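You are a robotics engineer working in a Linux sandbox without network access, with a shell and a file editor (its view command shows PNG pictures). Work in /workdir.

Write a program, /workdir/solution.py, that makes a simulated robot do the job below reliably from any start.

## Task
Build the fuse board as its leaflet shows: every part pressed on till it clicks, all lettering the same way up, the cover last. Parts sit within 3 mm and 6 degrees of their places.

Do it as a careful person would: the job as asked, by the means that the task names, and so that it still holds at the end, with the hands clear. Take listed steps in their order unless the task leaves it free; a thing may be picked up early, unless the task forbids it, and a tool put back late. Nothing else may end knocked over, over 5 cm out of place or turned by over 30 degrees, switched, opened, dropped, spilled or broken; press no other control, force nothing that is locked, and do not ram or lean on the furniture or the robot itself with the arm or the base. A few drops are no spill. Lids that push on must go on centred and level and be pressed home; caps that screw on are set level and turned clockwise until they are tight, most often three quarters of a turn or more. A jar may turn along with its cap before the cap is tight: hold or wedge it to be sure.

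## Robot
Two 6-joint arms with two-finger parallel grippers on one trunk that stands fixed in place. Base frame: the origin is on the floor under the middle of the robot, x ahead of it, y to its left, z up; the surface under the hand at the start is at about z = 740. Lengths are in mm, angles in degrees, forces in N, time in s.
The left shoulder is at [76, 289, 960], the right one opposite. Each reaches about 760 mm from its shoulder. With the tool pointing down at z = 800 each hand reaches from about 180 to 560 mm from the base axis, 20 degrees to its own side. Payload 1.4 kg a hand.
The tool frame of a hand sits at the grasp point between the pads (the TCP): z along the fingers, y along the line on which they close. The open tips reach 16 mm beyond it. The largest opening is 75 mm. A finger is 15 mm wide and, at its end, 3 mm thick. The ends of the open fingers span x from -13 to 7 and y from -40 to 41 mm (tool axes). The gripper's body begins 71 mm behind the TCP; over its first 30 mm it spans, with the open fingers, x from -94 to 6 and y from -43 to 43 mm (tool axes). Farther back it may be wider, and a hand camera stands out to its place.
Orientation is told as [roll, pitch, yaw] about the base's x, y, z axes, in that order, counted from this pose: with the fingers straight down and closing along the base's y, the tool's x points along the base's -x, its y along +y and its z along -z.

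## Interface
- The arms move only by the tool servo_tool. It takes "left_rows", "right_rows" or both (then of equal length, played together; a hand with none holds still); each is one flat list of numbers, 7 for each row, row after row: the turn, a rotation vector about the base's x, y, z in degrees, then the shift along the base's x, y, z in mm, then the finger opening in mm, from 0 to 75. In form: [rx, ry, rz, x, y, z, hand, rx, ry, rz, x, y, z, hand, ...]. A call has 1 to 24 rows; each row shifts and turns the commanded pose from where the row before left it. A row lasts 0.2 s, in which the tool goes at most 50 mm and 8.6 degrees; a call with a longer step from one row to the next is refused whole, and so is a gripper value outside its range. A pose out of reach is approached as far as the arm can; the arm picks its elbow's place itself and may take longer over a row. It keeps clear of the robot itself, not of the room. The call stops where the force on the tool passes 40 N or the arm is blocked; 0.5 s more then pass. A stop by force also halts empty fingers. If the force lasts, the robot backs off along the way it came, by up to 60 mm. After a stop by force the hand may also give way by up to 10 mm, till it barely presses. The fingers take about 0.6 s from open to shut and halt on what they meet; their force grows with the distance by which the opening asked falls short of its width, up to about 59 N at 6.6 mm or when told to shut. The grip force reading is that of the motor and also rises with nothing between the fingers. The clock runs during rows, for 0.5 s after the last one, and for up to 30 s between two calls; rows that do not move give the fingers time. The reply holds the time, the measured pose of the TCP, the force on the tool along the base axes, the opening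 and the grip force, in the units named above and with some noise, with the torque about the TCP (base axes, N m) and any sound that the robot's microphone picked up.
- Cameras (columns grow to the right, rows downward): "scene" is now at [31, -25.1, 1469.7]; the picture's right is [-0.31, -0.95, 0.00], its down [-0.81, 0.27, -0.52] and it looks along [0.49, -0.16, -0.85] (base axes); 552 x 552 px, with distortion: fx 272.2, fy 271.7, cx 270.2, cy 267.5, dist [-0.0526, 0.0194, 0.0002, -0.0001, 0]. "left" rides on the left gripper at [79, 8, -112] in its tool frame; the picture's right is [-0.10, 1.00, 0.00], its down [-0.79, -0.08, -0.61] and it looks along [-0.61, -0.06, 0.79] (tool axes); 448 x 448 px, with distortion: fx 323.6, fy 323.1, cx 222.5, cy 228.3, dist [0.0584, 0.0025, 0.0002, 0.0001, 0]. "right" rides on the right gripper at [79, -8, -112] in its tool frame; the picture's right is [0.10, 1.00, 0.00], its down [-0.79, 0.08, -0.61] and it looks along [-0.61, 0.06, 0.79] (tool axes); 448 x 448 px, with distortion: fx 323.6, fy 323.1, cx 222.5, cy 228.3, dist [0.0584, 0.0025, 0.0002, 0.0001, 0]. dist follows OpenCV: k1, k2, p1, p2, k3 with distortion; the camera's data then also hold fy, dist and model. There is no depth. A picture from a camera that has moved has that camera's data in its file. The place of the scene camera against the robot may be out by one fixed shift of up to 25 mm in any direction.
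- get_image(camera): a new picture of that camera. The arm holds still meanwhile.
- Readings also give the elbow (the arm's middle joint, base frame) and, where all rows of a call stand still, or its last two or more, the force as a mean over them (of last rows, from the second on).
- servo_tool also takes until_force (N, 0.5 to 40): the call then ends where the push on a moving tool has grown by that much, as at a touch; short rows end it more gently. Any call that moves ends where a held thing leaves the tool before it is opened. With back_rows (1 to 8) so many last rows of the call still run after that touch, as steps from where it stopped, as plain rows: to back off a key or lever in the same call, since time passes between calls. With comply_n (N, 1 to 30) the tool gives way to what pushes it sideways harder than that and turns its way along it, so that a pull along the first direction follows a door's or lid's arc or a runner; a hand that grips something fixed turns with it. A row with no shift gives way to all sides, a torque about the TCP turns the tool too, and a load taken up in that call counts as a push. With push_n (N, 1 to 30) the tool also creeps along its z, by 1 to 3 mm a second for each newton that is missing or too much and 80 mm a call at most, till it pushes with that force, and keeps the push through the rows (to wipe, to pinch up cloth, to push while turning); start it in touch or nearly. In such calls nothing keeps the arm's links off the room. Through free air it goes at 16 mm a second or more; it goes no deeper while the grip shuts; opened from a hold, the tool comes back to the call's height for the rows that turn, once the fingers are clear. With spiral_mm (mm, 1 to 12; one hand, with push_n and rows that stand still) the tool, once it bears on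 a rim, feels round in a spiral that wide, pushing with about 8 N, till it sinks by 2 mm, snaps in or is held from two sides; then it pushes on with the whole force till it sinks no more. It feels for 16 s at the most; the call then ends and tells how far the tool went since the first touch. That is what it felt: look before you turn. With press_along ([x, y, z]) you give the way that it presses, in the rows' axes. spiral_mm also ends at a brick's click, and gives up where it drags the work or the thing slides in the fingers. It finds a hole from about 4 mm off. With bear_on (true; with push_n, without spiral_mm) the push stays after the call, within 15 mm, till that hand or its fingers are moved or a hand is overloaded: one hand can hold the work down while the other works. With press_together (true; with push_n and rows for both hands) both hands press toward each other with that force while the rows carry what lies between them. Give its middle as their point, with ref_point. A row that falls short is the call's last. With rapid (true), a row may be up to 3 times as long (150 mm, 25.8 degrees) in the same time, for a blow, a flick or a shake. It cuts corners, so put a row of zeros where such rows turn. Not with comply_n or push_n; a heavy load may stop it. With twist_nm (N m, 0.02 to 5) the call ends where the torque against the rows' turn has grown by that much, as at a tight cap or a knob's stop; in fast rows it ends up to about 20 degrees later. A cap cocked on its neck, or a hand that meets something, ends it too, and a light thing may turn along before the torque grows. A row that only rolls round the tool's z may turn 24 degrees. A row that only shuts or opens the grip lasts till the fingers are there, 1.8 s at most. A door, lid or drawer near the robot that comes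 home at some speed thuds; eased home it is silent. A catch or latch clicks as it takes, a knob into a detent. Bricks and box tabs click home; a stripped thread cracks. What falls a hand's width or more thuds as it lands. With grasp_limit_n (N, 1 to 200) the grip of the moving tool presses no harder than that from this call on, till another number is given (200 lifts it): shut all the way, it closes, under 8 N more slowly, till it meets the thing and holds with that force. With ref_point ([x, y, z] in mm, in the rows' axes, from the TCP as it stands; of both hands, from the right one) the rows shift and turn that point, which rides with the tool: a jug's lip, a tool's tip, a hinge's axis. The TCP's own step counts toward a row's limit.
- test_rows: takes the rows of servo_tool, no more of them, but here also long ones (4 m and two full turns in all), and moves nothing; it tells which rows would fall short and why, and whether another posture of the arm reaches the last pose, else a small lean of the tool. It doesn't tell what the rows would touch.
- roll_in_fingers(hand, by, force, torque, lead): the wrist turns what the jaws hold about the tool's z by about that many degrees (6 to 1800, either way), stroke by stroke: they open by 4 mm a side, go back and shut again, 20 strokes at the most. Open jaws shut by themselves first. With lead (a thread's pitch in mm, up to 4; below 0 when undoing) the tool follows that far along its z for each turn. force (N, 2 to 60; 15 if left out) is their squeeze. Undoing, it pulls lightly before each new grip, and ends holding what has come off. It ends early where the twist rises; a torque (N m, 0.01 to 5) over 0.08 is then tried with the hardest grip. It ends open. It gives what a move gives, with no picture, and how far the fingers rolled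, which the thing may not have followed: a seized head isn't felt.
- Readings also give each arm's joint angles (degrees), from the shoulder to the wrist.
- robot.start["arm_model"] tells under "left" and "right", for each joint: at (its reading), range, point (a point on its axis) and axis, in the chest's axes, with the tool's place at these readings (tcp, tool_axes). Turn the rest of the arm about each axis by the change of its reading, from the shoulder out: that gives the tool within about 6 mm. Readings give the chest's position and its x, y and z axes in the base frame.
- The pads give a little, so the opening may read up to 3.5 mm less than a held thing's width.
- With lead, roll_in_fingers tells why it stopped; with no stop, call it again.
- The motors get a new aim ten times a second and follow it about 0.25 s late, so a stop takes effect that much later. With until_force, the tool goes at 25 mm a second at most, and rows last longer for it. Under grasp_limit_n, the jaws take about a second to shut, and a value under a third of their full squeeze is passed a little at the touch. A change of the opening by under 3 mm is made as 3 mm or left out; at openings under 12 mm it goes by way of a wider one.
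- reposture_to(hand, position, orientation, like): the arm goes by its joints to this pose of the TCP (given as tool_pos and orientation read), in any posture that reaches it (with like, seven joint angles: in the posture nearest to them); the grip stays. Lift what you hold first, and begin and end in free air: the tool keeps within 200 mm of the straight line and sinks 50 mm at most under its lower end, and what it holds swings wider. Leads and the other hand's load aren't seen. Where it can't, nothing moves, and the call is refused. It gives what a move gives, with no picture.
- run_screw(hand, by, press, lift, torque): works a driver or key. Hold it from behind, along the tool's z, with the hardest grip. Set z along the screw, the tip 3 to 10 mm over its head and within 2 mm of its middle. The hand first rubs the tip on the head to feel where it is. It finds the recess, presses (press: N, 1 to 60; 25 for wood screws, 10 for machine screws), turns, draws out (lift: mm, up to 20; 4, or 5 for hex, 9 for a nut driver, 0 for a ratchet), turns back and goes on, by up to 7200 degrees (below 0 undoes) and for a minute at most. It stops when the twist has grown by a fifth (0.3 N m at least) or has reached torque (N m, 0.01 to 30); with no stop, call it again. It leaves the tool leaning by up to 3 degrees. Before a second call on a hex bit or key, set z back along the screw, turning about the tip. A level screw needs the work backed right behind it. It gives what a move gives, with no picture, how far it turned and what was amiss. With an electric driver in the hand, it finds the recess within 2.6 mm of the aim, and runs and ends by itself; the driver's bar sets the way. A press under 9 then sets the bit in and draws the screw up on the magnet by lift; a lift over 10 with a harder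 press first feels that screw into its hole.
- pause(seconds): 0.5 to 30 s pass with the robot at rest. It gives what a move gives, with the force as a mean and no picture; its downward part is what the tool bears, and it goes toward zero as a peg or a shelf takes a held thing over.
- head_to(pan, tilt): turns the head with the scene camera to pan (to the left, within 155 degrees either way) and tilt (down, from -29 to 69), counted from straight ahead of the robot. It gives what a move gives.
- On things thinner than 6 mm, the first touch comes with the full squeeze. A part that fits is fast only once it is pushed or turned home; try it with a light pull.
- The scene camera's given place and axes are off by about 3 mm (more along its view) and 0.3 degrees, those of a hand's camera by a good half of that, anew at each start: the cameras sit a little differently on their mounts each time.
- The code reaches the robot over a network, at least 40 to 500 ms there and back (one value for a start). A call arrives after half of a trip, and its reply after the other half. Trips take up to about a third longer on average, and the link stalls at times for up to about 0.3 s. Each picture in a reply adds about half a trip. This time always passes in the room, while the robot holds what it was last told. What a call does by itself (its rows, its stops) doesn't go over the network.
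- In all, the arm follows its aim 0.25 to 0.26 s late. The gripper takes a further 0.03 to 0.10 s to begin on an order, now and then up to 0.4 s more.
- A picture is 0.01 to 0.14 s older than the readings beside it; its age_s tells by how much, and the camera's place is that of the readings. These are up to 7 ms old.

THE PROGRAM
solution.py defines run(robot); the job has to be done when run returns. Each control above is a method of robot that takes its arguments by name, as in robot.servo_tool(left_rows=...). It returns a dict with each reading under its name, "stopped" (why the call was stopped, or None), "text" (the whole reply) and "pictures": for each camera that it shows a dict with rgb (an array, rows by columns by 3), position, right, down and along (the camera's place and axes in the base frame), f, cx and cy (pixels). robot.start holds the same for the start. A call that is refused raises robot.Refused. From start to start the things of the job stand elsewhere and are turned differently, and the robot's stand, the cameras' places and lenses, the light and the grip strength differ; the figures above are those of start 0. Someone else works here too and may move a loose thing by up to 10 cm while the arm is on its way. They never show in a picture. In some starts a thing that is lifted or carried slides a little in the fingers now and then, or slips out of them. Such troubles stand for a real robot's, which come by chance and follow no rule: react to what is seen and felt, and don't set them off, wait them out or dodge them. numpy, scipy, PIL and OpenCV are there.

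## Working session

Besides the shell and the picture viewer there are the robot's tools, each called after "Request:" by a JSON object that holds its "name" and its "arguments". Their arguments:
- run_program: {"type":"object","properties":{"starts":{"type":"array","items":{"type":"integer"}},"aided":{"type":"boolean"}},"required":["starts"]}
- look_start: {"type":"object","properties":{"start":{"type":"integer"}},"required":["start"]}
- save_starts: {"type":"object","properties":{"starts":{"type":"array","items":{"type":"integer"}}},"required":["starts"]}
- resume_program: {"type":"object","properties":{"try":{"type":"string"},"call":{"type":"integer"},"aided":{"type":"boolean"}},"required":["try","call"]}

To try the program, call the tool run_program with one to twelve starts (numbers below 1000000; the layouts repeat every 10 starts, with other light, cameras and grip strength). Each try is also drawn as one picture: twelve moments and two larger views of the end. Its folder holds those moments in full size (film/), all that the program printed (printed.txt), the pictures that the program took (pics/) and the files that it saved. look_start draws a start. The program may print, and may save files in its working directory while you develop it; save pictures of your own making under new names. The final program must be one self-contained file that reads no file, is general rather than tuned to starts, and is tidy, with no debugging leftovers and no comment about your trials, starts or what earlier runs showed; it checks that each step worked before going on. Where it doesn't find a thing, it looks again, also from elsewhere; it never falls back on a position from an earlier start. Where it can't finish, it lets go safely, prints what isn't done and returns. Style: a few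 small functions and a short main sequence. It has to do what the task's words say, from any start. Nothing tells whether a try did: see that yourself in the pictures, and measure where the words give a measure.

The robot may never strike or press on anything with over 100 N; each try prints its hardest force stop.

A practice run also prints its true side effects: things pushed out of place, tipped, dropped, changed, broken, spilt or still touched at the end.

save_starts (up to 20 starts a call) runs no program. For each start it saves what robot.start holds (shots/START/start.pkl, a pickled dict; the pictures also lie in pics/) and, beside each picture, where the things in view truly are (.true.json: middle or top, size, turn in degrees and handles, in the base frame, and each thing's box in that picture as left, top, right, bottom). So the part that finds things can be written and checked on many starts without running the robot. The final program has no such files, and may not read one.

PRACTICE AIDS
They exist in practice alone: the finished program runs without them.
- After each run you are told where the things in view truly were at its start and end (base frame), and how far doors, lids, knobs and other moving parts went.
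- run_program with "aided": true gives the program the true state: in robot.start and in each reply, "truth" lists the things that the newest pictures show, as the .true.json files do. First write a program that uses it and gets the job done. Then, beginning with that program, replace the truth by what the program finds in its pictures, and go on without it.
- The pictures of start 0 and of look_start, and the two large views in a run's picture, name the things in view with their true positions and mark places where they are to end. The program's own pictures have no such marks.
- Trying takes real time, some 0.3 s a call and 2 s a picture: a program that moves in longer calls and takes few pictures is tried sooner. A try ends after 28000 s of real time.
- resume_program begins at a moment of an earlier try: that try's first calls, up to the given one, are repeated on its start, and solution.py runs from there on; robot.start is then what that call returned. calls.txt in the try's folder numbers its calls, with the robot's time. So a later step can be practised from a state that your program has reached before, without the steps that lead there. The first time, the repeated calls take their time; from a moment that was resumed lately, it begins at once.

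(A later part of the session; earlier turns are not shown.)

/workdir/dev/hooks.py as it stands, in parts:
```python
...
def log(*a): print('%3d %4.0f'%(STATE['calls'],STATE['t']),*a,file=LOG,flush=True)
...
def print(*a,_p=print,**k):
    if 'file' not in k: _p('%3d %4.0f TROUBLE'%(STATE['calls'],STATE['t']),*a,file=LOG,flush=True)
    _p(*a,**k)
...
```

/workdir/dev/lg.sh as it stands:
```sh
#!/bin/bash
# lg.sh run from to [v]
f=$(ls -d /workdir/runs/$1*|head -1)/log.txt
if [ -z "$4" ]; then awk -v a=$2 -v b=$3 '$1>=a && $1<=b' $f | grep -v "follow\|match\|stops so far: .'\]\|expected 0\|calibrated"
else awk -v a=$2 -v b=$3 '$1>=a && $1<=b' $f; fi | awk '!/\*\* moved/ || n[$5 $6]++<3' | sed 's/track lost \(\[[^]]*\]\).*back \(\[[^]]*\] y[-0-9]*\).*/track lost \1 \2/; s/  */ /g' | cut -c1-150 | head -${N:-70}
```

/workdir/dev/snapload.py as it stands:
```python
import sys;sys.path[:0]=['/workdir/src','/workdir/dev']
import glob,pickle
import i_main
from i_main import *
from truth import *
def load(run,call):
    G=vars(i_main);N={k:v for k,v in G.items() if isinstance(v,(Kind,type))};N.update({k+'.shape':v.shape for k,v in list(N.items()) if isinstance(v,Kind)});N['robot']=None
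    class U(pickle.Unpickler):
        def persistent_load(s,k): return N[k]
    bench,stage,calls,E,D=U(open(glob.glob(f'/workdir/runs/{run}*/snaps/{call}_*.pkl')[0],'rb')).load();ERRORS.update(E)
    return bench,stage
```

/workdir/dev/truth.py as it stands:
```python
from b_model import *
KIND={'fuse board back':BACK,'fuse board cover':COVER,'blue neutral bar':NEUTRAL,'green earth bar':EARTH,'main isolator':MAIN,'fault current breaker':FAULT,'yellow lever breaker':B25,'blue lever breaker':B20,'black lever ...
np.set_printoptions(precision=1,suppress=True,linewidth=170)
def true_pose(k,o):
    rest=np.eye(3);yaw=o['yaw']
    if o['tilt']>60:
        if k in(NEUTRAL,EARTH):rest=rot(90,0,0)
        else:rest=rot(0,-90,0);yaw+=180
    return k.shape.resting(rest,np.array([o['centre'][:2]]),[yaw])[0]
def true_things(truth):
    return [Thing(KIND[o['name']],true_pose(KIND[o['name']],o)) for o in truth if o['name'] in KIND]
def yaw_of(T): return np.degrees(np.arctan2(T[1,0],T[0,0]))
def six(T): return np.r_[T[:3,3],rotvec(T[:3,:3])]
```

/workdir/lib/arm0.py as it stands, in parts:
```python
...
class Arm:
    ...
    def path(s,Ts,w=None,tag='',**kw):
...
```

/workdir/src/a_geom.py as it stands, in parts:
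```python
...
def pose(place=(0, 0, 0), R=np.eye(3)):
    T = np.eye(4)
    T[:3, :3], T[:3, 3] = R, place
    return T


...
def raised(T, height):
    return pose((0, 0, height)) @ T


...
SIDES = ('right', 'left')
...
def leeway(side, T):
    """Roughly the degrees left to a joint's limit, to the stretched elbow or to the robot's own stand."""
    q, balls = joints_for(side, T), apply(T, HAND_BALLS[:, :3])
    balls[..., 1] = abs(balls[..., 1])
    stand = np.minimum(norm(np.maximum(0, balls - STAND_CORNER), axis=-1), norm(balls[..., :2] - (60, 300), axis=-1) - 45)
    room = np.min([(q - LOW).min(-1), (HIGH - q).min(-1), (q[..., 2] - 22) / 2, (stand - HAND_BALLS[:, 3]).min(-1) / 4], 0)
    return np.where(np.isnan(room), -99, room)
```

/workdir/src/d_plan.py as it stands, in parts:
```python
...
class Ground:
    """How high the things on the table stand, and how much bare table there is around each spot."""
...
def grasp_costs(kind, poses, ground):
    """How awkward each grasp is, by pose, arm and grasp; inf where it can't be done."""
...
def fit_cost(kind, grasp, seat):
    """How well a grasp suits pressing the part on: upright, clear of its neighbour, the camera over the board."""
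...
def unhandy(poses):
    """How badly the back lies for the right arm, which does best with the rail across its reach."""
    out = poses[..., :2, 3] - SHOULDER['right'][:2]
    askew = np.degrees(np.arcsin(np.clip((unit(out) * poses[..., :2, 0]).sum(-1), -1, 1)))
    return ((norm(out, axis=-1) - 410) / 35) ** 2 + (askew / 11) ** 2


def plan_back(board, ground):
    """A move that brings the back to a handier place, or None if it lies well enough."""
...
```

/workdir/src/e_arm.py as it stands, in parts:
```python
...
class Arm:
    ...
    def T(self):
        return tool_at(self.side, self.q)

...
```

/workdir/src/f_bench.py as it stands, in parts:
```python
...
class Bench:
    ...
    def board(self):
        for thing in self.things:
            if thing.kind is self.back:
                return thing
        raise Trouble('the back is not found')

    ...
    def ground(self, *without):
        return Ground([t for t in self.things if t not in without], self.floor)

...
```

Request:
{"name": "run_program", "arguments": {"starts": [30,31,34,35,37,38,39,42,43,46], "aided": true}}

```text
start 30: the program ran to its end; ended at 851 s after 483 calls; force stops 0; side effects: none; picture: runs/039_start30/film.png
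truly, at the start (base frame, mm): fuse board back middle [454.0, -106.0, 752.0], turned 174.0 degrees; blue neutral bar middle [355.0, -254.0, 746.0], turned 179.0 degrees; green earth bar middle [474.0, -263.0, 746.0], turned -151.0 degrees; main isolator middle [581.0, -471.0, 758.0], turned -115.0 degrees; fault current breaker middle [586.0, -358.0, 758.0], turned 96.0 degrees; yellow lever breaker middle [358.0, 87.0, 778.0], turned -67.0 degrees; blue lever breaker middle [517.0, 88.0, 778.0], turned -87.0 degrees; black lever breaker middle [508.0, 35.0, 778.0], turned -103.0 degrees; black lever breaker middle [382.0, 20.0, 778.0], turned -101.0 degrees; green lever breaker middle [594.0, 204.0, 778.0], turned -80.0 degrees; green lever breaker middle [441.0, 187.0, 778.0], turned -61.0 degrees; fuse board cover middle [370.0, -433.0, 771.0], turned -88.0 degrees; screw foot middle [405.0, 330.0, 766.0], turned -90.0 degrees; screw foot middle [485.0, 330.0, 766.0], turned -90.0 degrees; thick pine block middle [445.0, 370.0, 753.0], turned -90.0 degrees; screw foot middle [405.0, 410.0, 766.0], turned -90.0 degrees
truly, at the end (base frame, mm): fuse board back middle [470.0, -95.0, 752.0], turned 96.0 degrees; blue neutral bar middle [416.0, -146.0, 757.0], turned 97.0 degrees; green earth bar middle [406.0, -57.0, 757.0], turned 95.0 degrees; main isolator middle [581.0, -471.0, 758.0], turned -115.0 degrees; fault current breaker middle [586.0, -358.0, 758.0], turned 96.0 degrees; yellow lever breaker middle [358.0, 87.0, 778.0], turned -67.0 degrees; blue lever breaker middle [517.0, 88.0, 778.0], turned -87.0 degrees; black lever breaker middle [509.0, 38.0, 778.0], turned -100.0 degrees; black lever breaker middle [381.0, 23.0, 778.0], turned -96.0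 degrees; green lever breaker middle [594.0, 204.0, 778.0], turned -80.0 degrees; green lever breaker middle [441.0, 187.0, 778.0], turned -61.0 degrees; fuse board cover middle [370.0, -433.0, 771.0], turned -88.0 degrees; screw foot middle [405.0, 410.0, 766.0], turned -90.0 degrees; screw foot middle [405.0, 330.0, 766.0], turned -90.0 degrees; thick pine block middle [445.0, 370.0, 753.0], turned -90.0 degrees; screw foot middle [485.0, 410.0, 766.0], turned -90.0 degrees
the right arm stopped in row 1 (right hand): the held thing left the tool; the commanded pose is now the measured one
the right arm does not reach there
the green earth bar does not click
the green earth bar does not click
no way is found to take the main isolator
no way is found to take the main isolator
no way is found to take the main isolator
no way is found to take the main isolator
no way is found to take the main isolator
no way is found to take the main isolator
no way is found to take the main isolator
no way is found to take the main isolator
no way is found to take the main isolator
no way is found to take the main isolator
no way is found to take the main isolator
no way is found to take the main isolator
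Not fitted: main isolator, fault current breaker, yellow breaker, blue breaker, black breaker, black breaker, green breaker, green breaker, cover
calls 483 t 851.1 cpu 70

start 31: the program ran to its end; ended at 640 s after 256 calls; force stops 0; side effects: none; picture: runs/039_start31/film.png
truly, at the start (base frame, mm): fuse board back middle [473.0, -194.0, 752.0], turned -92.0 degrees; blue neutral bar middle [498.0, -413.0, 746.0], turned 82.0 degrees; green earth bar middle [554.0, 128.0, 746.0], turned 30.0 degrees; main isolator middle [630.0, -574.0, 758.0], turned 95.0 degrees; yellow lever breaker middle [361.0, 28.0, 778.0], turned -103.0 degrees; blue lever breaker middle [501.0, 53.0, 778.0], turned -99.0 degrees; black lever breaker middle [606.0, -44.0, 778.0], turned -73.0 degrees; black lever breaker middle [466.0, -6.0, 778.0], turned -79.0 degrees; green lever breaker middle [691.0, 60.0, 778.0], turned -64.0 degrees; green lever breaker middle [340.0, 114.0, 778.0], turned -104.0 degrees; fuse board cover middle [364.0, -456.0, 771.0], turned -75.0 degrees; screw foot middle [405.0, 360.0, 766.0], turned -90.0 degrees; screw foot middle [405.0, 280.0, 766.0], turned -90.0 degrees; thick pine block middle [445.0, 320.0, 753.0], turned -90.0 degrees; screw foot middle [485.0, 360.0, 766.0], turned -90.0 degrees; screw foot middle [485.0, 280.0, 766.0], turned -90.0 degrees
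truly, at the end (base frame, mm): fuse board back middle [404.0, -213.0, 752.0], turned -88.0 degrees; blue neutral bar middle [298.0, -103.0, 746.0], turned 41.0 degrees; green earth bar middle [554.0, 128.0, 746.0], turned 30.0 degrees; main isolator middle [630.0, -574.0, 758.0], turned 95.0 degrees; fault current breaker middle [590.0, -383.0, 758.0], turned 140.0 degrees; yellow lever breaker middle [361.0, 28.0, 778.0], turned -103.0 degrees; blue lever breaker middle [501.0, 53.0, 778.0], turned -99.0 degrees; black lever breaker middle [606.0, -44.0, 778.0], turned -73.0 degrees; black lever breaker middle [466.0, -6.0, 778.0], turned -79.0 degrees; green lever breaker middle [691.0, 60.0, 778.0], turned -64.0 degrees; green lever breaker middle [340.0, 114.0, 778.0], turned -104.0 degrees; fuse board cover middle [364.0, -456.0, 771.0], turned -75.0 degrees; screw foot middle [405.0, 360.0, 766.0], turned -90.0 degrees; screw foot middle [405.0, 280.0, 766.0], turned -90.0 degrees; screw foot middle [485.0, 360.0, 766.0], turned -90.0 degrees; thick pine block middle [445.0, 320.0, 753.0], turned -90.0 degrees
the blue neutral bar is not where it should be
the back is not where it should be
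the blue neutral bar is not as expected
no way is found to take the blue neutral bar
no way is found to take the blue neutral bar
no way is found to take the blue neutral bar
no way is found to take the blue neutral bar
no way is found to take the blue neutral bar
no way is found to take the blue neutral bar
Not fitted: blue neutral bar, green earth bar, main isolator, fault current breaker, yellow breaker, blue breaker, black breaker, black breaker, green breaker, green breaker, cover
calls 256 t 639.2 cpu 87

start 34: the program ran to its end; ended at 1569 s after 795 calls; force stops 0; side effects: none; picture: runs/039_start34/film.png
truly, at the start (base frame, mm): fuse board back middle [369.0, -137.0, 752.0], turned -93.0 degrees; blue neutral bar middle [230.0, 25.0, 746.0], turned -180.0 degrees; green earth bar middle [481.0, -299.0, 746.0], turned -58.0 degrees; main isolator middle [476.0, -404.0, 758.0], turned -93.0 degrees; fault current breaker middle [518.0, -143.0, 758.0], turned 12.0 degrees; yellow lever breaker middle [274.0, 121.0, 778.0], turned -91.0 degrees; blue lever breaker middle [494.0, 99.0, 778.0], turned -89.0 degrees; black lever breaker middle [480.0, 58.0, 778.0], turned -79.0 degrees; black lever breaker middle [352.0, 43.0, 778.0], turned -53.0 degrees; green lever breaker middle [467.0, 153.0, 778.0], turned -66.0 degrees; green lever breaker middle [345.0, 186.0, 778.0], turned -91.0 degrees; fuse board cover middle [301.0, -424.0, 771.0], turned -82.0 degrees; screw foot middle [305.0, 330.0, 766.0], turned -90.0 degrees; screw foot middle [385.0, 330.0, 766.0], turned -90.0 degrees; fuse board leaflet middle [682.0, -112.0, 873.0], turned -94.0 degrees; thick pine block middle [345.0, 370.0, 753.0], turned -90.0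 degrees
truly, at the end (base frame, mm): fuse board back middle [334.0, -70.0, 752.0], turned -59.0 degrees; blue neutral bar middle [362.0, -1.0, 757.0], turned -60.0 degrees; green earth bar middle [408.0, -78.0, 757.0], turned -60.0 degrees; main isolator middle [511.0, -475.0, 778.0], turned 98.0 degrees; fault current breaker middle [518.0, -143.0, 758.0], turned 12.0 degrees; yellow lever breaker middle [274.0, 121.0, 778.0], turned -91.0 degrees; blue lever breaker middle [494.0, 99.0, 778.0], turned -89.0 degrees; black lever breaker middle [480.0, 58.0, 778.0], turned -79.0 degrees; black lever breaker middle [490.0, -31.0, 778.0], turned -132.0 degrees; green lever breaker middle [467.0, 153.0, 778.0], turned -66.0 degrees; green lever breaker middle [345.0, 186.0, 778.0], turned -91.0 degrees; fuse board cover middle [301.0, -424.0, 771.0], turned -82.0 degrees; screw foot middle [305.0, 410.0, 766.0], turned -90.0 degrees; screw foot middle [305.0, 330.0, 766.0], turned -90.0 degrees; screw foot middle [385.0, 410.0, 766.0], turned -90.0 degrees; thick pine block middle [345.0, 370.0, 753.0], turned -90.0 degrees
the back is not where it should be
the board is not where it should be
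the board is not where it should be
the board is not where it should be
the board is not where it should be
the board is not where it should be
the board is not where it should be
the board is not where it should be
the board is not where it should be
the board is not where it should be
the board is not where it should be
the board is not where it should be
the board is not where it should be
the board is not where it should be
Not fitted: main isolator, fault current breaker, yellow breaker, blue breaker, black breaker, black breaker, green breaker, green breaker, cover
calls 795 t 1569.1 cpu 120

start 35: the program ran to its end; ended at 2161 s after 1174 calls; force stops 0; side effects: none; picture: runs/039_start35/film.png
truly, at the start (base frame, mm): fuse board back middle [470.0, -163.0, 752.0], turned 77.0 degrees; blue neutral bar middle [281.0, 12.0, 746.0], turned -88.0 degrees; green earth bar middle [255.0, -134.0, 746.0], turned -126.0 degrees; main isolator middle [670.0, -446.0, 758.0], turned 136.0 degrees; fault current breaker middle [265.0, -255.0, 758.0], turned -116.0 degrees; yellow lever breaker middle [341.0, 105.0, 778.0], turned -105.0 degrees; blue lever breaker middle [499.0, 92.0, 778.0], turned -92.0 degrees; black lever breaker middle [538.0, 9.0, 778.0], turned -63.0 degrees; black lever breaker middle [407.0, 18.0, 778.0], turned -90.0 degrees; green lever breaker middle [547.0, 200.0, 778.0], turned -121.0 degrees; green lever breaker middle [364.0, 205.0, 778.0], turned -72.0 degrees; fuse board cover middle [325.0, -422.0, 771.0], turned -90.0 degrees; screw foot middle [355.0, 410.0, 766.0], turned -90.0 degrees; screw foot middle [355.0, 330.0, 766.0], turned -90.0 degrees; screw foot middle [435.0, 410.0, 766.0],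 turned -90.0 degrees; thick pine block middle [395.0, 370.0, 753.0], turned -90.0 degrees
truly, at the end (base frame, mm): fuse board back middle [387.0, -168.0, 752.0], turned 105.0 degrees; green earth bar middle [317.0, -140.0, 757.0], turned 104.0 degrees; main isolator middle [405.0, -238.0, 783.0], turned 106.0 degrees; fault current breaker middle [396.0, -203.0, 783.0], turned 105.0 degrees; yellow lever breaker middle [389.0, -177.0, 783.0], turned 105.0 degrees; blue lever breaker middle [384.0, -160.0, 783.0], turned 104.0 degrees; black lever breaker middle [375.0, -125.0, 783.0], turned 104.0 degrees; black lever breaker middle [380.0, -142.0, 783.0], turned 104.0 degrees; green lever breaker middle [366.0, -90.0, 783.0], turned 104.0 degrees; green lever breaker middle [371.0, -107.0, 783.0], turned 104.0 degrees; fuse board cover middle [387.0, -168.0, 784.0], turned -75.0 degrees; screw foot middle [355.0, 410.0, 766.0], turned -90.0 degrees; screw foot middle [355.0, 330.0, 766.0], turned -90.0 degrees; thick pine block middle [395.0, 370.0, 753.0], turned -90.0 degrees; screw foot middle [435.0, 410.0, 766.0], turned -90.0 degrees; screw foot middle [435.0, 330.0, 766.0], turned -90.0 degrees
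the right arm stopped in row 11 (right hand): the held thing left the tool; the commanded pose is now the measured one
the board is not where it should be
the right arm stopped in row 6 (right hand): the held thing left the tool; the commanded pose is now the measured one
the board is not where it should be
the board is not where it should be
the board is not where it should be
The fuse board is built.
calls 1174 t 2160.9 cpu 191

start 37: the program ran to its end; ended at 3118 s after 1385 calls; force stops 0; side effects: none; picture: runs/039_start37/film.png
truly, at the start (base frame, mm): fuse board back middle [494.0, -150.0, 752.0], turned 1.0 degrees; blue neutral bar middle [333.0, -211.0, 746.0], turned -89.0 degrees; green earth bar middle [321.0, -3.0, 746.0], turned -167.0 degrees; main isolator middle [585.0, -462.0, 758.0], turned 102.0 degrees; fault current breaker middle [569.0, -316.0, 758.0], turned 20.0 degrees; yellow lever breaker middle [456.0, -19.0, 778.0], turned -83.0 degrees; blue lever breaker middle [558.0, 104.0, 778.0], turned -113.0 degrees; black lever breaker middle [591.0, -12.0, 778.0], turned -107.0 degrees; black lever breaker middle [418.0, 74.0, 778.0], turned -66.0 degrees; green lever breaker middle [719.0, 132.0, 778.0], turned -63.0 degrees; green lever breaker middle [517.0, 46.0, 778.0], turned -101.0 degrees; fuse board cover middle [370.0, -415.0, 771.0], turned 82.0 degrees; screw foot middle [405.0, 330.0, 766.0], turned -90.0 degrees; screw foot middle [485.0, 330.0, 766.0], turned -90.0 degrees; thick pine block middle [445.0, 370.0, 753.0], turned -90.0 degrees; screw foot middle [405.0, 410.0, 766.0], turned -90.0 degrees
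truly, at the end (base frame, mm): fuse board back middle [507.0, -130.0, 752.0], turned -85.0 degrees; blue neutral bar middle [563.0, -80.0, 757.0], turned -85.0 degrees; green earth bar middle [570.0, -170.0, 757.0], turned -86.0 degrees; main isolator middle [501.0, -58.0, 783.0], turned -85.0 degrees; fault current breaker middle [504.0, -94.0, 783.0], turned -85.0 degrees; yellow lever breaker middle [506.0, -121.0, 783.0], turned -85.0 degrees; blue lever breaker middle [508.0, -139.0, 783.0], turned -85.0 degrees; black lever breaker middle [509.0, -157.0, 783.0], turned -86.0 degrees; black lever breaker middle [434.0, 32.0, 749.0], turned 98.0 degrees; green lever breaker middle [719.0, 132.0, 778.0], turned -63.0 degrees; green lever breaker middle [509.0, 198.0, 778.0], turned -122.0 degrees; fuse board cover middle [365.0, -429.0, 771.0], turned 84.0 degrees; screw foot middle [405.0, 410.0, 766.0], turned -90.0 degrees; screw foot middle [405.0, 330.0, 766.0], turned -90.0 degrees; thick pine block middle [445.0, 370.0, 753.0], turned -90.0 degrees; screw foot middle [485.0, 410.0, 766.0], turned -90.0 degrees
the back is not where it should be
the right arm stopped in row 1 (right hand): the held thing left the tool; the commanded pose is now the measured one
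the board is not where it should be
the board is not where it should be
the black breaker is not as expected
the black breaker is not found
the black breaker is not found
the black breaker is not found
the black breaker is not found
the black breaker is not found
the black breaker is not found
the black breaker is not found
the black breaker is not found
the black breaker is not found
the black breaker is not found
the black breaker is not found
Not fitted: black breaker, green breaker, green breaker, cover
calls 1385 t 3117.7 cpu 375

start 38: the program ran to its end; ended at 1319 s after 702 calls; force stops 0; side effects: none; picture: runs/039_start38/film.png
truly, at the start (base frame, mm): fuse board back middle [409.0, -131.0, 752.0], turned -85.0 degrees; blue neutral bar middle [544.0, -35.0, 746.0], turned -70.0 degrees; green earth bar middle [272.0, -206.0, 746.0], turned -108.0 degrees; main isolator middle [539.0, -502.0, 758.0], turned -68.0 degrees; fault current breaker middle [501.0, -314.0, 758.0], turned 124.0 degrees; yellow lever breaker middle [269.0, 92.0, 778.0], turned -104.0 degrees; blue lever breaker middle [425.0, 80.0, 778.0], turned -73.0 degrees; black lever breaker middle [527.0, 45.0, 778.0], turned -80.0 degrees; black lever breaker middle [419.0, 22.0, 778.0], turned -93.0 degrees; green lever breaker middle [472.0, 156.0, 778.0], turned -63.0 degrees; green lever breaker middle [375.0, 162.0, 778.0], turned -98.0 degrees; fuse board cover middle [329.0, -420.0, 771.0], turned -101.0 degrees; screw foot middle [355.0, 410.0, 766.0], turned -90.0 degrees; screw foot middle [435.0, 410.0, 766.0], turned -90.0 degrees; thick pine block middle [395.0, 370.0, 753.0], turned -90.0 degrees; screw foot middle [355.0, 330.0, 766.0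], turned -90.0 degrees
truly, at the end (base frame, mm): fuse board back middle [412.0, -161.0, 752.0], turned -95.0 degrees; blue neutral bar middle [475.0, -121.0, 757.0], turned 85.0 degrees; green earth bar middle [468.0, -211.0, 757.0], turned -94.0 degrees; main isolator middle [488.0, -428.0, 778.0], turned -122.0 degrees; fault current breaker middle [501.0, -316.0, 758.0], turned 126.0 degrees; yellow lever breaker middle [269.0, 92.0, 778.0], turned -104.0 degrees; blue lever breaker middle [425.0, 80.0, 778.0], turned -73.0 degrees; black lever breaker middle [527.0, 45.0, 778.0], turned -80.0 degrees; black lever breaker middle [419.0, 22.0, 778.0], turned -93.0 degrees; green lever breaker middle [472.0, 156.0, 778.0], turned -63.0 degrees; green lever breaker middle [375.0, 162.0, 778.0], turned -98.0 degrees; fuse board cover middle [329.0, -420.0, 771.0], turned -101.0 degrees; screw foot middle [355.0, 410.0, 766.0], turned -90.0 degrees; screw foot middle [355.0, 330.0, 766.0], turned -90.0 degrees; screw foot middle [435.0, 410.0, 766.0], turned -90.0 degrees; thick pine block middle [395.0, 370.0, 753.0], turned -90.0 degrees
the blue neutral bar is not as expected
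the blue neutral bar is not as expected
the board is not where it should be
the right arm stopped in row 8 (right hand): the held thing left the tool; the commanded pose is now the measured one
the board is not where it should be
the board is not where it should be
the board is not where it should be
the board is not where it should be
the board is not where it should be
the board is not where it should be
the board is not where it should be
the board is not where it should be
Not fitted: main isolator, fault current breaker, yellow breaker, blue breaker, black breaker, black breaker, green breaker, green breaker, cover
calls 702 t 1318.5 cpu 120

start 39: the program ran to its end; ended at 293 s after 125 calls; force stops 0; side effects: wf neutral is still touched; picture: runs/039_start39/film.png
truly, at the start (base frame, mm): fuse board back middle [482.0, -199.0, 752.0], turned -179.0 degrees; blue neutral bar middle [341.0, -33.0, 746.0], turned 104.0 degrees; green earth bar middle [331.0, -210.0, 746.0], turned 96.0 degrees; main isolator middle [641.0, -478.0, 758.0], turned 171.0 degrees; fault current breaker middle [540.0, -437.0, 758.0], turned 8.0 degrees; yellow lever breaker middle [404.0, 81.0, 778.0], turned -77.0 degrees; blue lever breaker middle [586.0, 86.0, 778.0], turned -104.0 degrees; black lever breaker middle [504.0, 40.0, 778.0], turned -92.0 degrees; black lever breaker middle [476.0, -42.0, 778.0], turned -122.0 degrees; green lever breaker middle [486.0, 214.0, 778.0], turned -69.0 degrees; green lever breaker middle [441.0, 156.0, 778.0], turned -100.0 degrees; fuse board cover middle [388.0, -430.0, 771.0], turned -84.0 degrees; screw foot middle [405.0, 330.0, 766.0], turned -90.0 degrees; screw foot middle [485.0, 330.0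, 766.0], turned -90.0 degrees; thick pine block middle [445.0, 370.0, 753.0], turned -90.0 degrees; screw foot middle [405.0, 410.0, 766.0], turned -90.0 degrees
truly, at the end (base frame, mm): fuse board back middle [540.0, -208.0, 752.0], turned 113.0 degrees; blue neutral bar middle [506.0, -275.0, 768.0], turned 113.0 degrees; green earth bar middle [331.0, -210.0, 746.0], turned 96.0 degrees; fault current breaker middle [540.0, -437.0, 758.0], turned 8.0 degrees; yellow lever breaker middle [404.0, 81.0, 778.0], turned -77.0 degrees; blue lever breaker middle [586.0, 86.0, 778.0], turned -104.0 degrees; black lever breaker middle [504.0, 40.0, 778.0], turned -92.0 degrees; black lever breaker middle [476.0, -42.0, 778.0], turned -122.0 degrees; green lever breaker middle [486.0, 214.0, 778.0], turned -69.0 degrees; green lever breaker middle [441.0, 156.0, 778.0], turned -100.0 degrees; fuse board cover middle [388.0, -430.0, 771.0], turned -84.0 degrees; screw foot middle [405.0, 410.0, 766.0], turned -90.0 degrees; fuse board leaflet middle [783.0, -163.0, 873.0], turned -81.0 degrees; screw foot middle [405.0, 330.0, 766.0], turned -90.0 degrees; thick pine block middle [445.0, 370.0, 753.0], turned -90.0 degrees; screw foot middle [485.0, 410.0, 766.0], turned -90.0 degrees
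  r = _umath_linalg.det(a, signature=signature)
alg/_linalg.py", line 1862, in svd
    u, s, vh = gufunc(a, signature=signature)
               ~~~~~~^^^^^^^^^^^^^^^^^^^^^^^^
    raise LinAlgError("SVD did not converge")
numpy.linalg.LinAlgError: SVD did not converge

calls 125 t 292.8 cpu 36

start 42: the program ran to its end; ended at 196 s after 82 calls; force stops 0; side effects: none; picture: runs/039_start42/film.png
truly, at the start (base frame, mm): fuse board back middle [516.0, -132.0, 752.0], turned -90.0 degrees; blue neutral bar middle [307.0, -69.0, 746.0], turned -166.0 degrees; green earth bar middle [360.0, -177.0, 746.0], turned 74.0 degrees; main isolator middle [659.0, -378.0, 758.0], turned 103.0 degrees; fault current breaker middle [538.0, -324.0, 758.0], turned 38.0 degrees; yellow lever breaker middle [468.0, 123.0, 778.0], turned -94.0 degrees; blue lever breaker middle [592.0, 87.0, 778.0], turned -73.0 degrees; black lever breaker middle [529.0, 15.0, 778.0], turned -76.0 degrees; black lever breaker middle [408.0, 19.0, 778.0], turned -107.0 degrees; green lever breaker middle [556.0, 212.0, 778.0], turned -79.0 degrees; green lever breaker middle [363.0, 118.0, 778.0], turned -124.0 degrees; fuse board cover middle [379.0, -423.0, 771.0], turned -95.0 degrees; screw foot middle [405.0, 330.0, 766.0], turned -90.0 degrees; screw foot middle [485.0, 330.0, 766.0], turned -90.0 degrees; thick pine block middle [445.0, 370.0, 753.0], turned -90.0 degrees; screw foot middle [405.0, 410.0, 766.0], turned -90.0 degrees
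truly, at the end (base frame, mm): fuse board back middle [516.0, -132.0, 752.0], turned -90.0 degrees; blue neutral bar middle [307.0, -69.0, 746.0], turned -166.0 degrees; green earth bar middle [360.0, -177.0, 746.0], turned 74.0 degrees; main isolator middle [659.0, -378.0, 758.0], turned 103.0 degrees; fault current breaker middle [538.0, -324.0, 758.0], turned 38.0 degrees; yellow lever breaker middle [468.0, 123.0, 778.0], turned -94.0 degrees; blue lever breaker middle [592.0, 87.0, 778.0], turned -73.0 degrees; black lever breaker middle [529.0, 15.0, 778.0], turned -76.0 degrees; black lever breaker middle [408.0, 19.0, 778.0], turned -107.0 degrees; green lever breaker middle [556.0, 212.0, 778.0], turned -79.0 degrees; green lever breaker middle [363.0, 118.0, 778.0], turned -124.0 degrees; fuse board cover middle [353.0, -368.0, 771.0], turned -94.0 degrees; screw foot middle [405.0, 410.0, 766.0], turned -90.0 degrees; screw foot middle [405.0, 330.0, 766.0], turned -90.0 degrees; thick pine block middle [445.0, 370.0, 753.0], turned -90.0 degrees; screw foot middle [485.0, 410.0, 766.0], turned -90.0 degrees
no way is found to take the blue neutral bar
no way is found to take the blue neutral bar
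no way is found to take the blue neutral bar
no way is found to take the blue neutral bar
no way is found to take the blue neutral bar
no way is found to take the blue neutral bar
no way is found to take the blue neutral bar
no way is found to take the blue neutral bar
no way is found to take the blue neutral bar
no way is found to take the blue neutral bar
no way is found to take the blue neutral bar
no way is found to take the blue neutral bar
Not fitted: blue neutral bar, green earth bar, main isolator, fault current breaker, yellow breaker, blue breaker, black breaker, black breaker, green breaker, green breaker, cover
calls 82 t 195.1 cpu 30

start 43: the program ran to its end; ended at 2165 s after 879 calls; force stops 0; side effects: none; picture: runs/039_start43/film.png
truly, at the start (base frame, mm): fuse board back middle [448.0, -156.0, 752.0], turned 164.0 degrees; blue neutral bar middle [272.0, -144.0, 746.0], turned -123.0 degrees; green earth bar middle [257.0, 26.0, 746.0], turned 20.0 degrees; main isolator middle [502.0, -526.0, 758.0], turned -12.0 degrees; fault current breaker middle [523.0, -359.0, 758.0], turned -161.0 degrees; yellow lever breaker middle [369.0, 36.0, 778.0], turned -100.0 degrees; blue lever breaker middle [595.0, 52.0, 778.0], turned -102.0 degrees; black lever breaker middle [545.0, -7.0, 778.0], turned -82.0 degrees; black lever breaker middle [430.0, -12.0, 778.0], turned -95.0 degrees; green lever breaker middle [489.0, 151.0, 778.0], turned -52.0 degrees; green lever breaker middle [389.0, 108.0, 778.0], turned -66.0 degrees; fuse board cover middle [346.0, -449.0, 771.0], turned -83.0 degrees; screw foot middle [355.0, 280.0, 766.0], turned -90.0 degrees; screw foot middle [435.0, 280.0, 766.0], turned -90.0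 degrees; thick pine block middle [395.0, 320.0, 753.0], turned -90.0 degrees; screw foot middle [355.0, 360.0, 766.0], turned -90.0 degrees
truly, at the end (base frame, mm): fuse board back middle [510.0, -139.0, 752.0], turned 87.0 degrees; blue neutral bar middle [448.0, -181.0, 757.0], turned 87.0 degrees; green earth bar middle [453.0, -91.0, 757.0], turned 87.0 degrees; main isolator middle [507.0, -206.0, 778.0], turned 87.0 degrees; fault current breaker middle [523.0, -359.0, 758.0], turned -161.0 degrees; yellow lever breaker middle [375.0, 34.0, 778.0], turned -99.0 degrees; blue lever breaker middle [595.0, 52.0, 778.0], turned -102.0 degrees; black lever breaker middle [545.0, -7.0, 778.0], turned -82.0 degrees; black lever breaker middle [430.0, -12.0, 778.0], turned -95.0 degrees; green lever breaker middle [489.0, 151.0, 778.0], turned -52.0 degrees; green lever breaker middle [389.0, 108.0, 778.0], turned -66.0 degrees; fuse board cover middle [346.0, -449.0, 771.0], turned -83.0 degrees; screw foot middle [355.0, 360.0, 766.0], turned -90.0 degrees; screw foot middle [355.0, 280.0, 766.0], turned -90.0 degrees; screw foot middle [435.0, 360.0, 766.0], turned -90.0 degrees; thick pine block middle [395.0, 320.0, 753.0], turned -90.0 degrees
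the blue neutral bar is not where it should be
the board is not where it should be
the green earth bar does not click
the board is not where it should be
the board is not where it should be
the board is not where it should be
the board is not where it should be
the right arm stopped in row 7 (right hand): the held thing left the tool; the commanded pose is now the measured one
the main isolator is not found
the main isolator is not found
the main isolator is not found
the main isolator is not found
the main isolator is not found
the main isolator is not found
Not fitted: main isolator, fault current breaker, yellow breaker, blue breaker, black breaker, black breaker, green breaker, green breaker, cover
calls 879 t 2164.2 cpu 192

start 46: the program ran to its end; ended at 3318 s after 1768 calls; force stops 0; side effects: none; picture: runs/039_start46/film.png
truly, at the start (base frame, mm): fuse board back middle [512.0, -153.0, 752.0], turned -94.0 degrees; blue neutral bar middle [313.0, -216.0, 746.0], turned -146.0 degrees; green earth bar middle [348.0, -103.0, 746.0], turned -32.0 degrees; main isolator middle [597.0, -469.0, 758.0], turned -47.0 degrees; fault current breaker middle [609.0, -326.0, 758.0], turned -178.0 degrees; yellow lever breaker middle [355.0, 86.0, 778.0], turned -70.0 degrees; blue lever breaker middle [539.0, 102.0, 778.0], turned -70.0 degrees; black lever breaker middle [572.0, 36.0, 778.0], turned -81.0 degrees; black lever breaker middle [411.0, 9.0, 778.0], turned -91.0 degrees; green lever breaker middle [654.0, 179.0, 778.0], turned -89.0 degrees; green lever breaker middle [557.0, 176.0, 778.0], turned -53.0 degrees; fuse board cover middle [391.0, -425.0, 771.0], turned -81.0 degrees; screw foot middle [405.0, 330.0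, 766.0], turned -90.0 degrees; screw foot middle [485.0, 330.0, 766.0], turned -90.0 degrees; thick pine block middle [445.0, 370.0, 753.0], turned -90.0 degrees; screw foot middle [405.0, 410.0, 766.0], turned -90.0 degrees
truly, at the end (base frame, mm): fuse board back middle [506.0, -144.0, 752.0], turned -104.0 degrees; main isolator middle [524.0, -74.0, 783.0], turned -104.0 degrees; fault current breaker middle [515.0, -109.0, 783.0], turned -104.0 degrees; yellow lever breaker middle [508.0, -135.0, 783.0], turned -104.0 degrees; blue lever breaker middle [504.0, -153.0, 783.0], turned -105.0 degrees; black lever breaker middle [495.0, -187.0, 783.0], turned -104.0 degrees; black lever breaker middle [499.0, -170.0, 783.0], turned -105.0 degrees; green lever breaker middle [486.0, -222.0, 783.0], turned -105.0 degrees; green lever breaker middle [490.0, -205.0, 783.0], turned -104.0 degrees; fuse board cover middle [506.0, -144.0, 784.0], turned 75.0 degrees; screw foot middle [405.0, 410.0, 766.0], turned -90.0 degrees; screw foot middle [405.0, 330.0, 766.0], turned -90.0 degrees; thick pine block middle [445.0, 370.0, 753.0], turned -90.0 degrees; screw foot middle [485.0, 410.0, 766.0], turned -90.0 degrees; screw foot middle [485.0, 330.0, 766.0], turned -90.0 degrees; cabinet floor panel middle [464.0, 650.0, 749.0], turned -90.0 degrees
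the blue neutral bar is not where it should be
the back is not where it should be
the board is not where it should be
the right arm stopped in row 6 (right hand): the held thing left the tool; the commanded pose is now the measured one
the fault current breaker is not as expected
the fault current breaker does not click
the fault current breaker does not click
the board is not where it should be
the board is not where it should be
the board is not where it should be
the board is not where it should be
the board is not where it should be
the board is not where it should be
the board is not where it should be
the board is not where it should be
the board is not where it should be
the board is not where it should be
the green breaker does not click
the green breaker does not click
the green breaker does not click
the board is not where it should be
the right arm stopped in row 6 (right hand): the held thing left the tool; the commanded pose is now the measured one
the grip on the green breaker failed
The fuse board is built.
calls 1768 t 3317.8 cpu 278
```

```bash
cd /workdir; grep -h "mount" runs/039*/log.txt | awk '{printf "%s %s%s%s%s%s; ", $1,$4,$5,$6,$7,$8} END {print ""}' | cut -c1-1500; n=$(grep -m1 "not where" runs/039_start38/log.txt | awk '{print $1}'); N=30 dev/lg.sh 039_start38 $((n-12)) $n v
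```

```text
10 right[-1.50.0.]; 24 left[1.0.-0.5]; 26 left[1.50.-1.5]; 9 right[-0.50.-0.5]; 22 left[-1.-2.0.5]; 52 left[-1.-2.51.5]; 10 right[0.51.-1.5]; 23 left[-2.0.2.]; 120 right[0.1.5-0.5]; 284 right[0.51.5-1.5]; 10 right[2.5-1.-4.5]; 20 left[1.2.-1.5]; 26 left[0.51.5-0.5]; 51 right[3.-1.5-5.5]; 442 right[2.5-1.-4.5]; 488 right[3.-1.5-5.5]; 906 left[1.51.5-1.; 10 right[-3.0.52.]; 28 left[-0.5-0.52.]; 1030 right[-3.50.53.]; 9 right[-1.5-0.51.5]; 19 left[0.51.50.]; 10 right[-0.51.50.]; 32 left[1.0.-1.5]; 10 right[1.0.-1.]; 25 left[2.-0.5-2.5]; 11 right[0.50.0.]; 24 left[-0.50.50.5]; 541 right[1.0.5-1.; 589 right[0.50.50.]; 616 right[1.0.5-1.; 10 right[-1.0.50.]; 25 left[-0.51.53.5]; 139 right[-0.50.5-1.]; 
355 683 match board45 0.74 [-3.5 1.2 0.1 0.4 -0.3 -0. ] pic 355
355 683 match green earth bar 0.54 [ 0.3 0.2 -0.4 0.2 -0.1 -0.1] pic 355
355 683 off [0.1 0.2 1.2] [385.0, -185.0] y-88 t 0 t0) green(45.1,60.5,4 y0 t0)
355 683 TRIAL 1 0 r | 0.1 0.5 0 y0 t0 B 385 -185 -88 | [-4.7 1.3 12.5] [0.1 0.2 1.2]
357 686 follow 3 0 r green err [-1. -0.4 -1.8] [-0. 0.35 -0.13 0.18 0.06 -0. ] F [-0.2, 0.2, -5.1]
358 688 follow 5 1 r green err [-0.7 0.4 -0.1] [ 0.27 -0.02 0.02 0.11 0.4 -0.14] F [7.2, 2.0, -2.5]
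359 690 follow 2 1 r green err [ 0.2 1.5 -0.2] [ 0.25 0.02 0.03 -0.19 0.11 0.11] F [1.8, 1.1, 2.8]
360 690 match board45 0.67 [ 1.8 -1.9 -0.3 -0.5 0.4 -0.7] pic 360
360 690 match green earth bar 0.53 [ 0. -0.4 0.3 -0.1 -2.1 0.1] pic 360
360 690 off [-5.9 2.3 13.2] [385.0, -185.0] y-88 t t0) green(40.1,58.6,13 y1 t16)
361 696 ** moved fuse board back [ 387. -185. 752. -87. 0.] -> [ 382. -186. 752. -89. 0.]
362 696 follow 24 0 r green err [0. 0.7 9.5] [-0.02 -1.19 -0.27 1.35 -0.25 0.2 ] F [-8.7, -2.4, 3.4]
363 696 match board45 0.75 [-5.3 -0.3 0.2 0.5 -0.4 -0.3] pic 363
363 696 match green earth bar 0.58 [ 0.5 0.3 -0.6 -0.1 1.3 -0.1] pic 363
363 696 off [ 0.1 -0.3 2.5] [382.0, -186.0] y-89 t 0 t0) green(45.1,61.2,5 y0 t3)
363 696 TRIAL 1 wig r | 0.1 1.2 1 y0 t3 B 382 -186 -89 | [-5.9 2.3 13.2] [ 0.1 -0.3 2.5]
365 700 follow 3 0 r green err [-1.6 -0.8 -1.4] [-0.05 0.27 -0.05 0.29 0.05 -0.05] F [0.3, -0.4, -3.8]
366 702 follow 8 1 r green err [-1.4 0.1 -0.5] [ 0.06 -0.25 0.59 -0.4 0.04 0.08] F [-1.9, -1.4, 2.5]
367 702 match board45 0.05 [-1.5 2.1 -1.1 0. -0.3 -0.9] pic 367
367 702 match board45 0.09 [ -6.9 -24.1 -0.4 -0.7 2.7 1.7] pic 367
367 702 TROUBLE the board is not where it should be
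367 702 PUT [316. -35.2 740. ] yaw -144
```

```bash
cd /workdir; cat > dev/trials.py <<'E'
import sys,glob,re,numpy as np
from collections import defaultdict
S=defaultdict(list)
for f in sorted(glob.glob(f'/workdir/runs/{sys.argv[1]}*/log.txt')):
    last=None
    for l in open(f):
        if 'INSERT' in l: last=None
        if 'TRIAL' not in l: continue
        a,t,o=l.split('|');n,name,side=a.split()[3:6];n=int(n);t=t.split();x,y,z=map(float,t[:3]);B=np.array(t[-3:],float)
        ok=z<=(1 if n<2 else 3) and abs(x)<2.5 and abs(y)<2.5
        g='bar' if n<2 else 'main' if n==2 else 'last' if n==9 else 'mod'
        S[g,name].append((ok,f.split('/')[-2][-2:],a.split()[0],n,' '.join(t[:5]),re.sub(' +',' ',o.strip()),np.hypot(*(B-last)[:2]) if last is not None else np.nan));last=B
for k in sorted(S):
    v=S[k];print(k,sum(r[0] for r in v),'/',len(v),'drag %.1f'%np.nanmean([r[-1] for r in v]))
    if len(sys.argv)>2:
        for r in v:
            if not r[0]: print('    ',*r[1:-1])
E
python3 dev/trials.py 039 v
```

```text
Traceback (most recent call last):
  File "/workdir/dev/trials.py", line 9, in <module>
    a,t,o=l.split('|');n,name,side=a.split()[3:6];n=int(n);t=t.split();x,y,z=map(float,t[:3]);B=np.array(t[-3:],float)
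                       ^^^^^^^^^^^
ValueError: not enough values to unpack (expected 3, got 0)
```

```bash
cd /workdir; grep -h TRIAL runs/039*/log.txt | head -3; grep -c TRIAL runs/039*/log.txt; grep -h TRIAL runs/039*/log.txt | grep -v "| [-0-9]" | head -3;  grep -h TRIAL runs/039*/log.txt | awk -F'|' 'NF!=3' | head; sed -i "s/        if 'TRIAL' not in l: continue/        if 'TRIAL' not in l or 'log(' in l: continue/" dev/trials.py; python3 dev/trials.py 039 v; grep -A22 Traceback runs/039_start39/log.txt | cut -c1-170 | grep -v "\^\^"| head -24
```

```text
133  298 TRIAL 0 wig r | -0.3 -0.2 0 y0 t1 B 451 -117 106 | [-3.9 -1.  13.2] [-0.1 -1.1  1.2]
140  308 TRIAL 0 firm r | 0.0 0.8 0 y0 t1 B 451 -115 106 | [-6.2 -0.  14.3] [ 0.3 -0.9  1.3]
147  319 TRIAL 0 0 r | -0.8 0.9 0 y1 t1 B 451 -115 105 | [-5.2 -0.4 11.5] [ 0.  -0.5  1.3]
runs/039_start30/log.txt:13
runs/039_start31/log.txt:9
runs/039_start34/log.txt:21
runs/039_start35/log.txt:39
runs/039_start37/log.txt:21
runs/039_start38/log.txt:21
runs/039_start39/log.txt:1
runs/039_start42/log.txt:0
runs/039_start43/log.txt:18
runs/039_start46/log.txt:30
    told=slide9(fit,way);b=fit.look();log('TRIAL',n,name,arm.side[0],'|',truth_of(fit),'|',a,b)
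('bar', '0') 34 / 40 drag 1.8
     30 154 0 -1.0 4.1 5 y1 t1 [-5. 2.2 9.7] [-0. 4.4 5.3]
     34 156 0 -0.4 -3.2 5 y1 t2 [-2.8 2.6 13.2] [-0.2 -2.6 6. ]
     37 159 0 1.2 3.5 5 y0 t2 [-3. 1.6 12.6] [0.7 4.7 6.3]
     43 306 1 -2.5 1.5 5 y0 t0 [ 0.2 0.1 13.9] [-2. 0.2 5.2]
     43 343 1 2.3 -17.2 -1 y-2 t1 [-2.5 6.5 9.6] [ 1.3 -16.9 -0.8]
     46 325 1 2.0 0.2 4 y0 t3 [-2.1 3. 13.7] [ 2.3 -0.6 4.7]
('bar', 'firm') 40 / 41 drag 4.8
     46 339 1 1.2 -1.0 4 y1 t8 [-3.7 5. 12.1] [ 1.9 -3.1 5.9]
('bar', 'wig') 40 / 40 drag 4.1
('last', '0') 3 / 4 drag 0.5
     35 1106 9 -0.7 7.8 6 y0 t2 [ 2.2 -2. 22.1] [-0.4 9.2 5.7]
('last', 'firm') 4 / 4 drag 0.9
('last', 'firm2') 4 / 4 drag 3.6
('main', '0') 5 / 5 drag 4.9
('main', 'firm') 5 / 5 drag 9.1
('main', 'firm2') 2 / 5 drag 19.1
     34 513 2 0.5 -2.5 1 y2 t4 [ 3.8 -6.2 23.2] [-0.2 0.2 1.6]
     37 419 2 0.5 -3.0 0 y2 t4 [ 7.3 -0.1 25.5] [-0.8 -0.2 2.5]
     38 525 2 1.1 -4.0 0 y2 t5 [ 3.6 -4.3 24. ] [-1.1 -0. 2.3]
('mod', '0') 7 / 8 drag 0.8
     46 1272 8 0.3 7.8 6 y0 t2 [ 0.8 -0.2 23.2] [0.8 8.5 5. ]
('mod', 'firm') 8 / 8 drag 4.0
('mod', 'firm2') 7 / 8 drag 13.2
     37 537 3 0.0 -3.4 0 y1 t4 [ 5.4 0.1 27.5] [-1.2 0.1 2.1]
125  293 Traceback (most recent call last):
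  File "solution.py", line 1578, in run
    try: _run(Spy(robot))
  File "solution.py", line 1387, in run
    attempt(work, bench)
  File "solution.py", line 1377, in attempt
    action(bench)
  File "solution.py", line 1500, in g
    r=f(*a,**k)
  File "solution.py", line 1356, in work
    (insert if move.final else put_down)(bench, arm, move.goal)
  File "solution.py", line 1500, in g
    r=f(*a,**k)
  File "solution.py", line 1440, in insert
    told=slide9(fit,way);b=fit.look();log('TRIAL',n,name,arm.side[0],'|',truth_of(fit),'|',a,b)
  File "solution.py", line 1423, in slide9
    return fit.arm.follow(path,False)
  File "solution.py", line 1500, in g
```

```bash
cd /workdir; N=40 dev/lg.sh 039_start42 0 45 | grep -v "mount"; python3 - <<'E'
import sys;sys.path[:0]=['dev']
from snapload import *
import glob
for run in ('039_start42','039_start31','039_start30'):
    call=max(int(f.split('/')[-1].split('_')[0]) for f in glob.glob(f'runs/{run}/snaps/*'))
    b,_=load(run,call);kind,seat=b.steps[0];t=[t for t in b.things if t.kind is kind][0];g=b.ground(t)
    print(run,call,kind.name,t.spot,yaw_of(t.T),t.T[2,2],'board',b.board.spot,yaw_of(b.board.T),unhandy(b.board.T))
    st=grasp_costs(kind,t.T[None],g);print(' start',np.isfinite(st).sum(),st.min(),'free',np.isfinite(grasp_costs(kind,t.T[None],Ground())).sum())
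    goals=b.board.T[None]@pose(seat);c=grasp_costs(kind,goals,Ground())+[fit_cost(kind,g,np.array(seat)) for g in kind.grasps]
    print(' ends',np.isfinite(c).sum(),c.min())
    for h in (0,30,60,95):
        above=raised(goals,h)[:,None]@np.array([g.T for g in kind.grasps]);L=np.stack([leeway(side,above) for side in SIDES],1)
        print('  ',h,L[np.isfinite(c)].round())
    print(' back',plan_back(b.board,b.ground(b.board)))
E
```

```text
 6 13 track lost [] [516.0, -132.0] y-90
 10 24 identify back 0.63 [ 515. -145.7 750.8] off [-18.5 -23.5] yaw -90 up 1.00 ['fuse board [516.0, -132.0] y-90 t0 z740.0'] pic 10
 14 38 identify cover 0.67 [ 375.8 -421.7 768. ] off [-6. 15.6] yaw 83 up 1.00 ['fuse board [379.0, -423.0] y-95 t0 z740.0'] pic 14
 16 50 ** moved fuse board cover [ 379. -423. 771. -95. 0.] -> [ 353. -368. 771. -94. 0.]
 18 52 identify main isolator 0.82 [ 662.6 -375.6 757.5] off [-8.3 16.7] yaw 109 up -0.02 ['main isolat [659.0, -378.0] y103 t90 z740.0'] pic 18
 20 58 identify fault current breaker 0.84 [ 539.2 -322.2 758.1] off [1.6 6.9] yaw -143 up 0.03 ['fault curre [538.0, -324.0] y38 t90 z740.0'] pic 20
 25 73 identify green breaker 0.81 [358.3 119.7 769.7] off [ 15.1 -13.3] yaw -125 up 1.00 ['green lever [363.0, 118.0] y-124 t0 z740.0'] pic 25
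 27 78 identify black breaker 0.80 [405.4 15.1 778.1] off [ 5.6 -9.9] yaw -109 up 1.00 ['black lever [408.0, 19.0] y-107 t0 z740.0'] pic 27
 31 91 identify blue neutral bar 0.69 [301.9 -68.8 750.2] off [1.2 2.1] yaw -165 up -0.04 ['blue neutra [307.0, -69.0] y-166 t90 z740.0'] pic 31
 36 106 identify yellow breaker 0.78 [469.1 118.3 782.7] off [15.4 -6.5] yaw -95 up 1.00 ['yellow leve [468.0, 123.0] y-94 t0 z740.0'] pic 36
 41 120 identify green earth bar 0.55 [ 356.6 -175. 747.8] off [10.5 -1.9] yaw 75 up 0.01 ['green earth [360.0, -177.0] y74 t90 z740.0'] pic 41
 45 131 identify black breaker 0.68 [527.8 10.4 777.2] off [ 4.1 -2.6] yaw -76 up 1.00 ['black lever [529.0, 15.0] y-76 t0 z740.0'] pic 45
039_start42 80 blue neutral bar [308.  -68.3] -165.11860639721635 0.0 board [ 518.6 -137.2] -90.00000000000001 7.951435664026368
 start 60 0.046449492293223635 free 64
 ends 1 6.19130231059797
   0 [10.]
   30 [8.]
   60 [5.]
   95 [-99.]
 back None
039_start31 254 blue neutral bar [ 297.8 -104. ] 40.73670802588995 0.0 board [ 406.  -212.3] -90.00000000000001 3.9706014282554127
 start 39 2.3500002946086225 free 48
 ends 5 1.0
   0 [39. 37. 31. 24. 16.]
   30 [39. 36. 30. 23. 15.]
   60 [40. 35. 29. 22. 10.]
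   95 [38. 32. 26. 17.  2.]
 back None
039_start30 481 main isolator [ 583.5 -466.9] 0.0 0.0 board [470.  -98.2] 105.00000000000001 2.840766732964724
 start 0 inf free 4
 ends 28 0.20576580684402457
   0 [26. 24. 26. 25. 26. 26. 25. 26. 25. 26. 23. 26. 22. 23. 26. 24. 26. 25. 26. 26. 25. 26. 24. 26. 23. 26. 22. 23.]
   30 [23. 22. 23. 23. 24. 24. 23. 24. 22. 23. 20. 22. 18. 20. 22. 21. 23. 23. 23. 23. 23. 23. 21. 23. 20. 21. 17. 19.]
   60 [17. 16. 18. 17. 18. 18. 17. 18. 16. 17. 15. 16. 12. 14. 16. 16. 17. 17. 17. 17. 17. 17. 16. 17. 14. 15. 12. 14.]
   95 [ 9.  9. 10. 10. 10. 11. 10. 11.  9. 10.  7.  9.  5.  7.  9.  9.  9. 10. 10. 10.  9. 10.  8.  9.  7.  8.  4.  6.]
 back None
```

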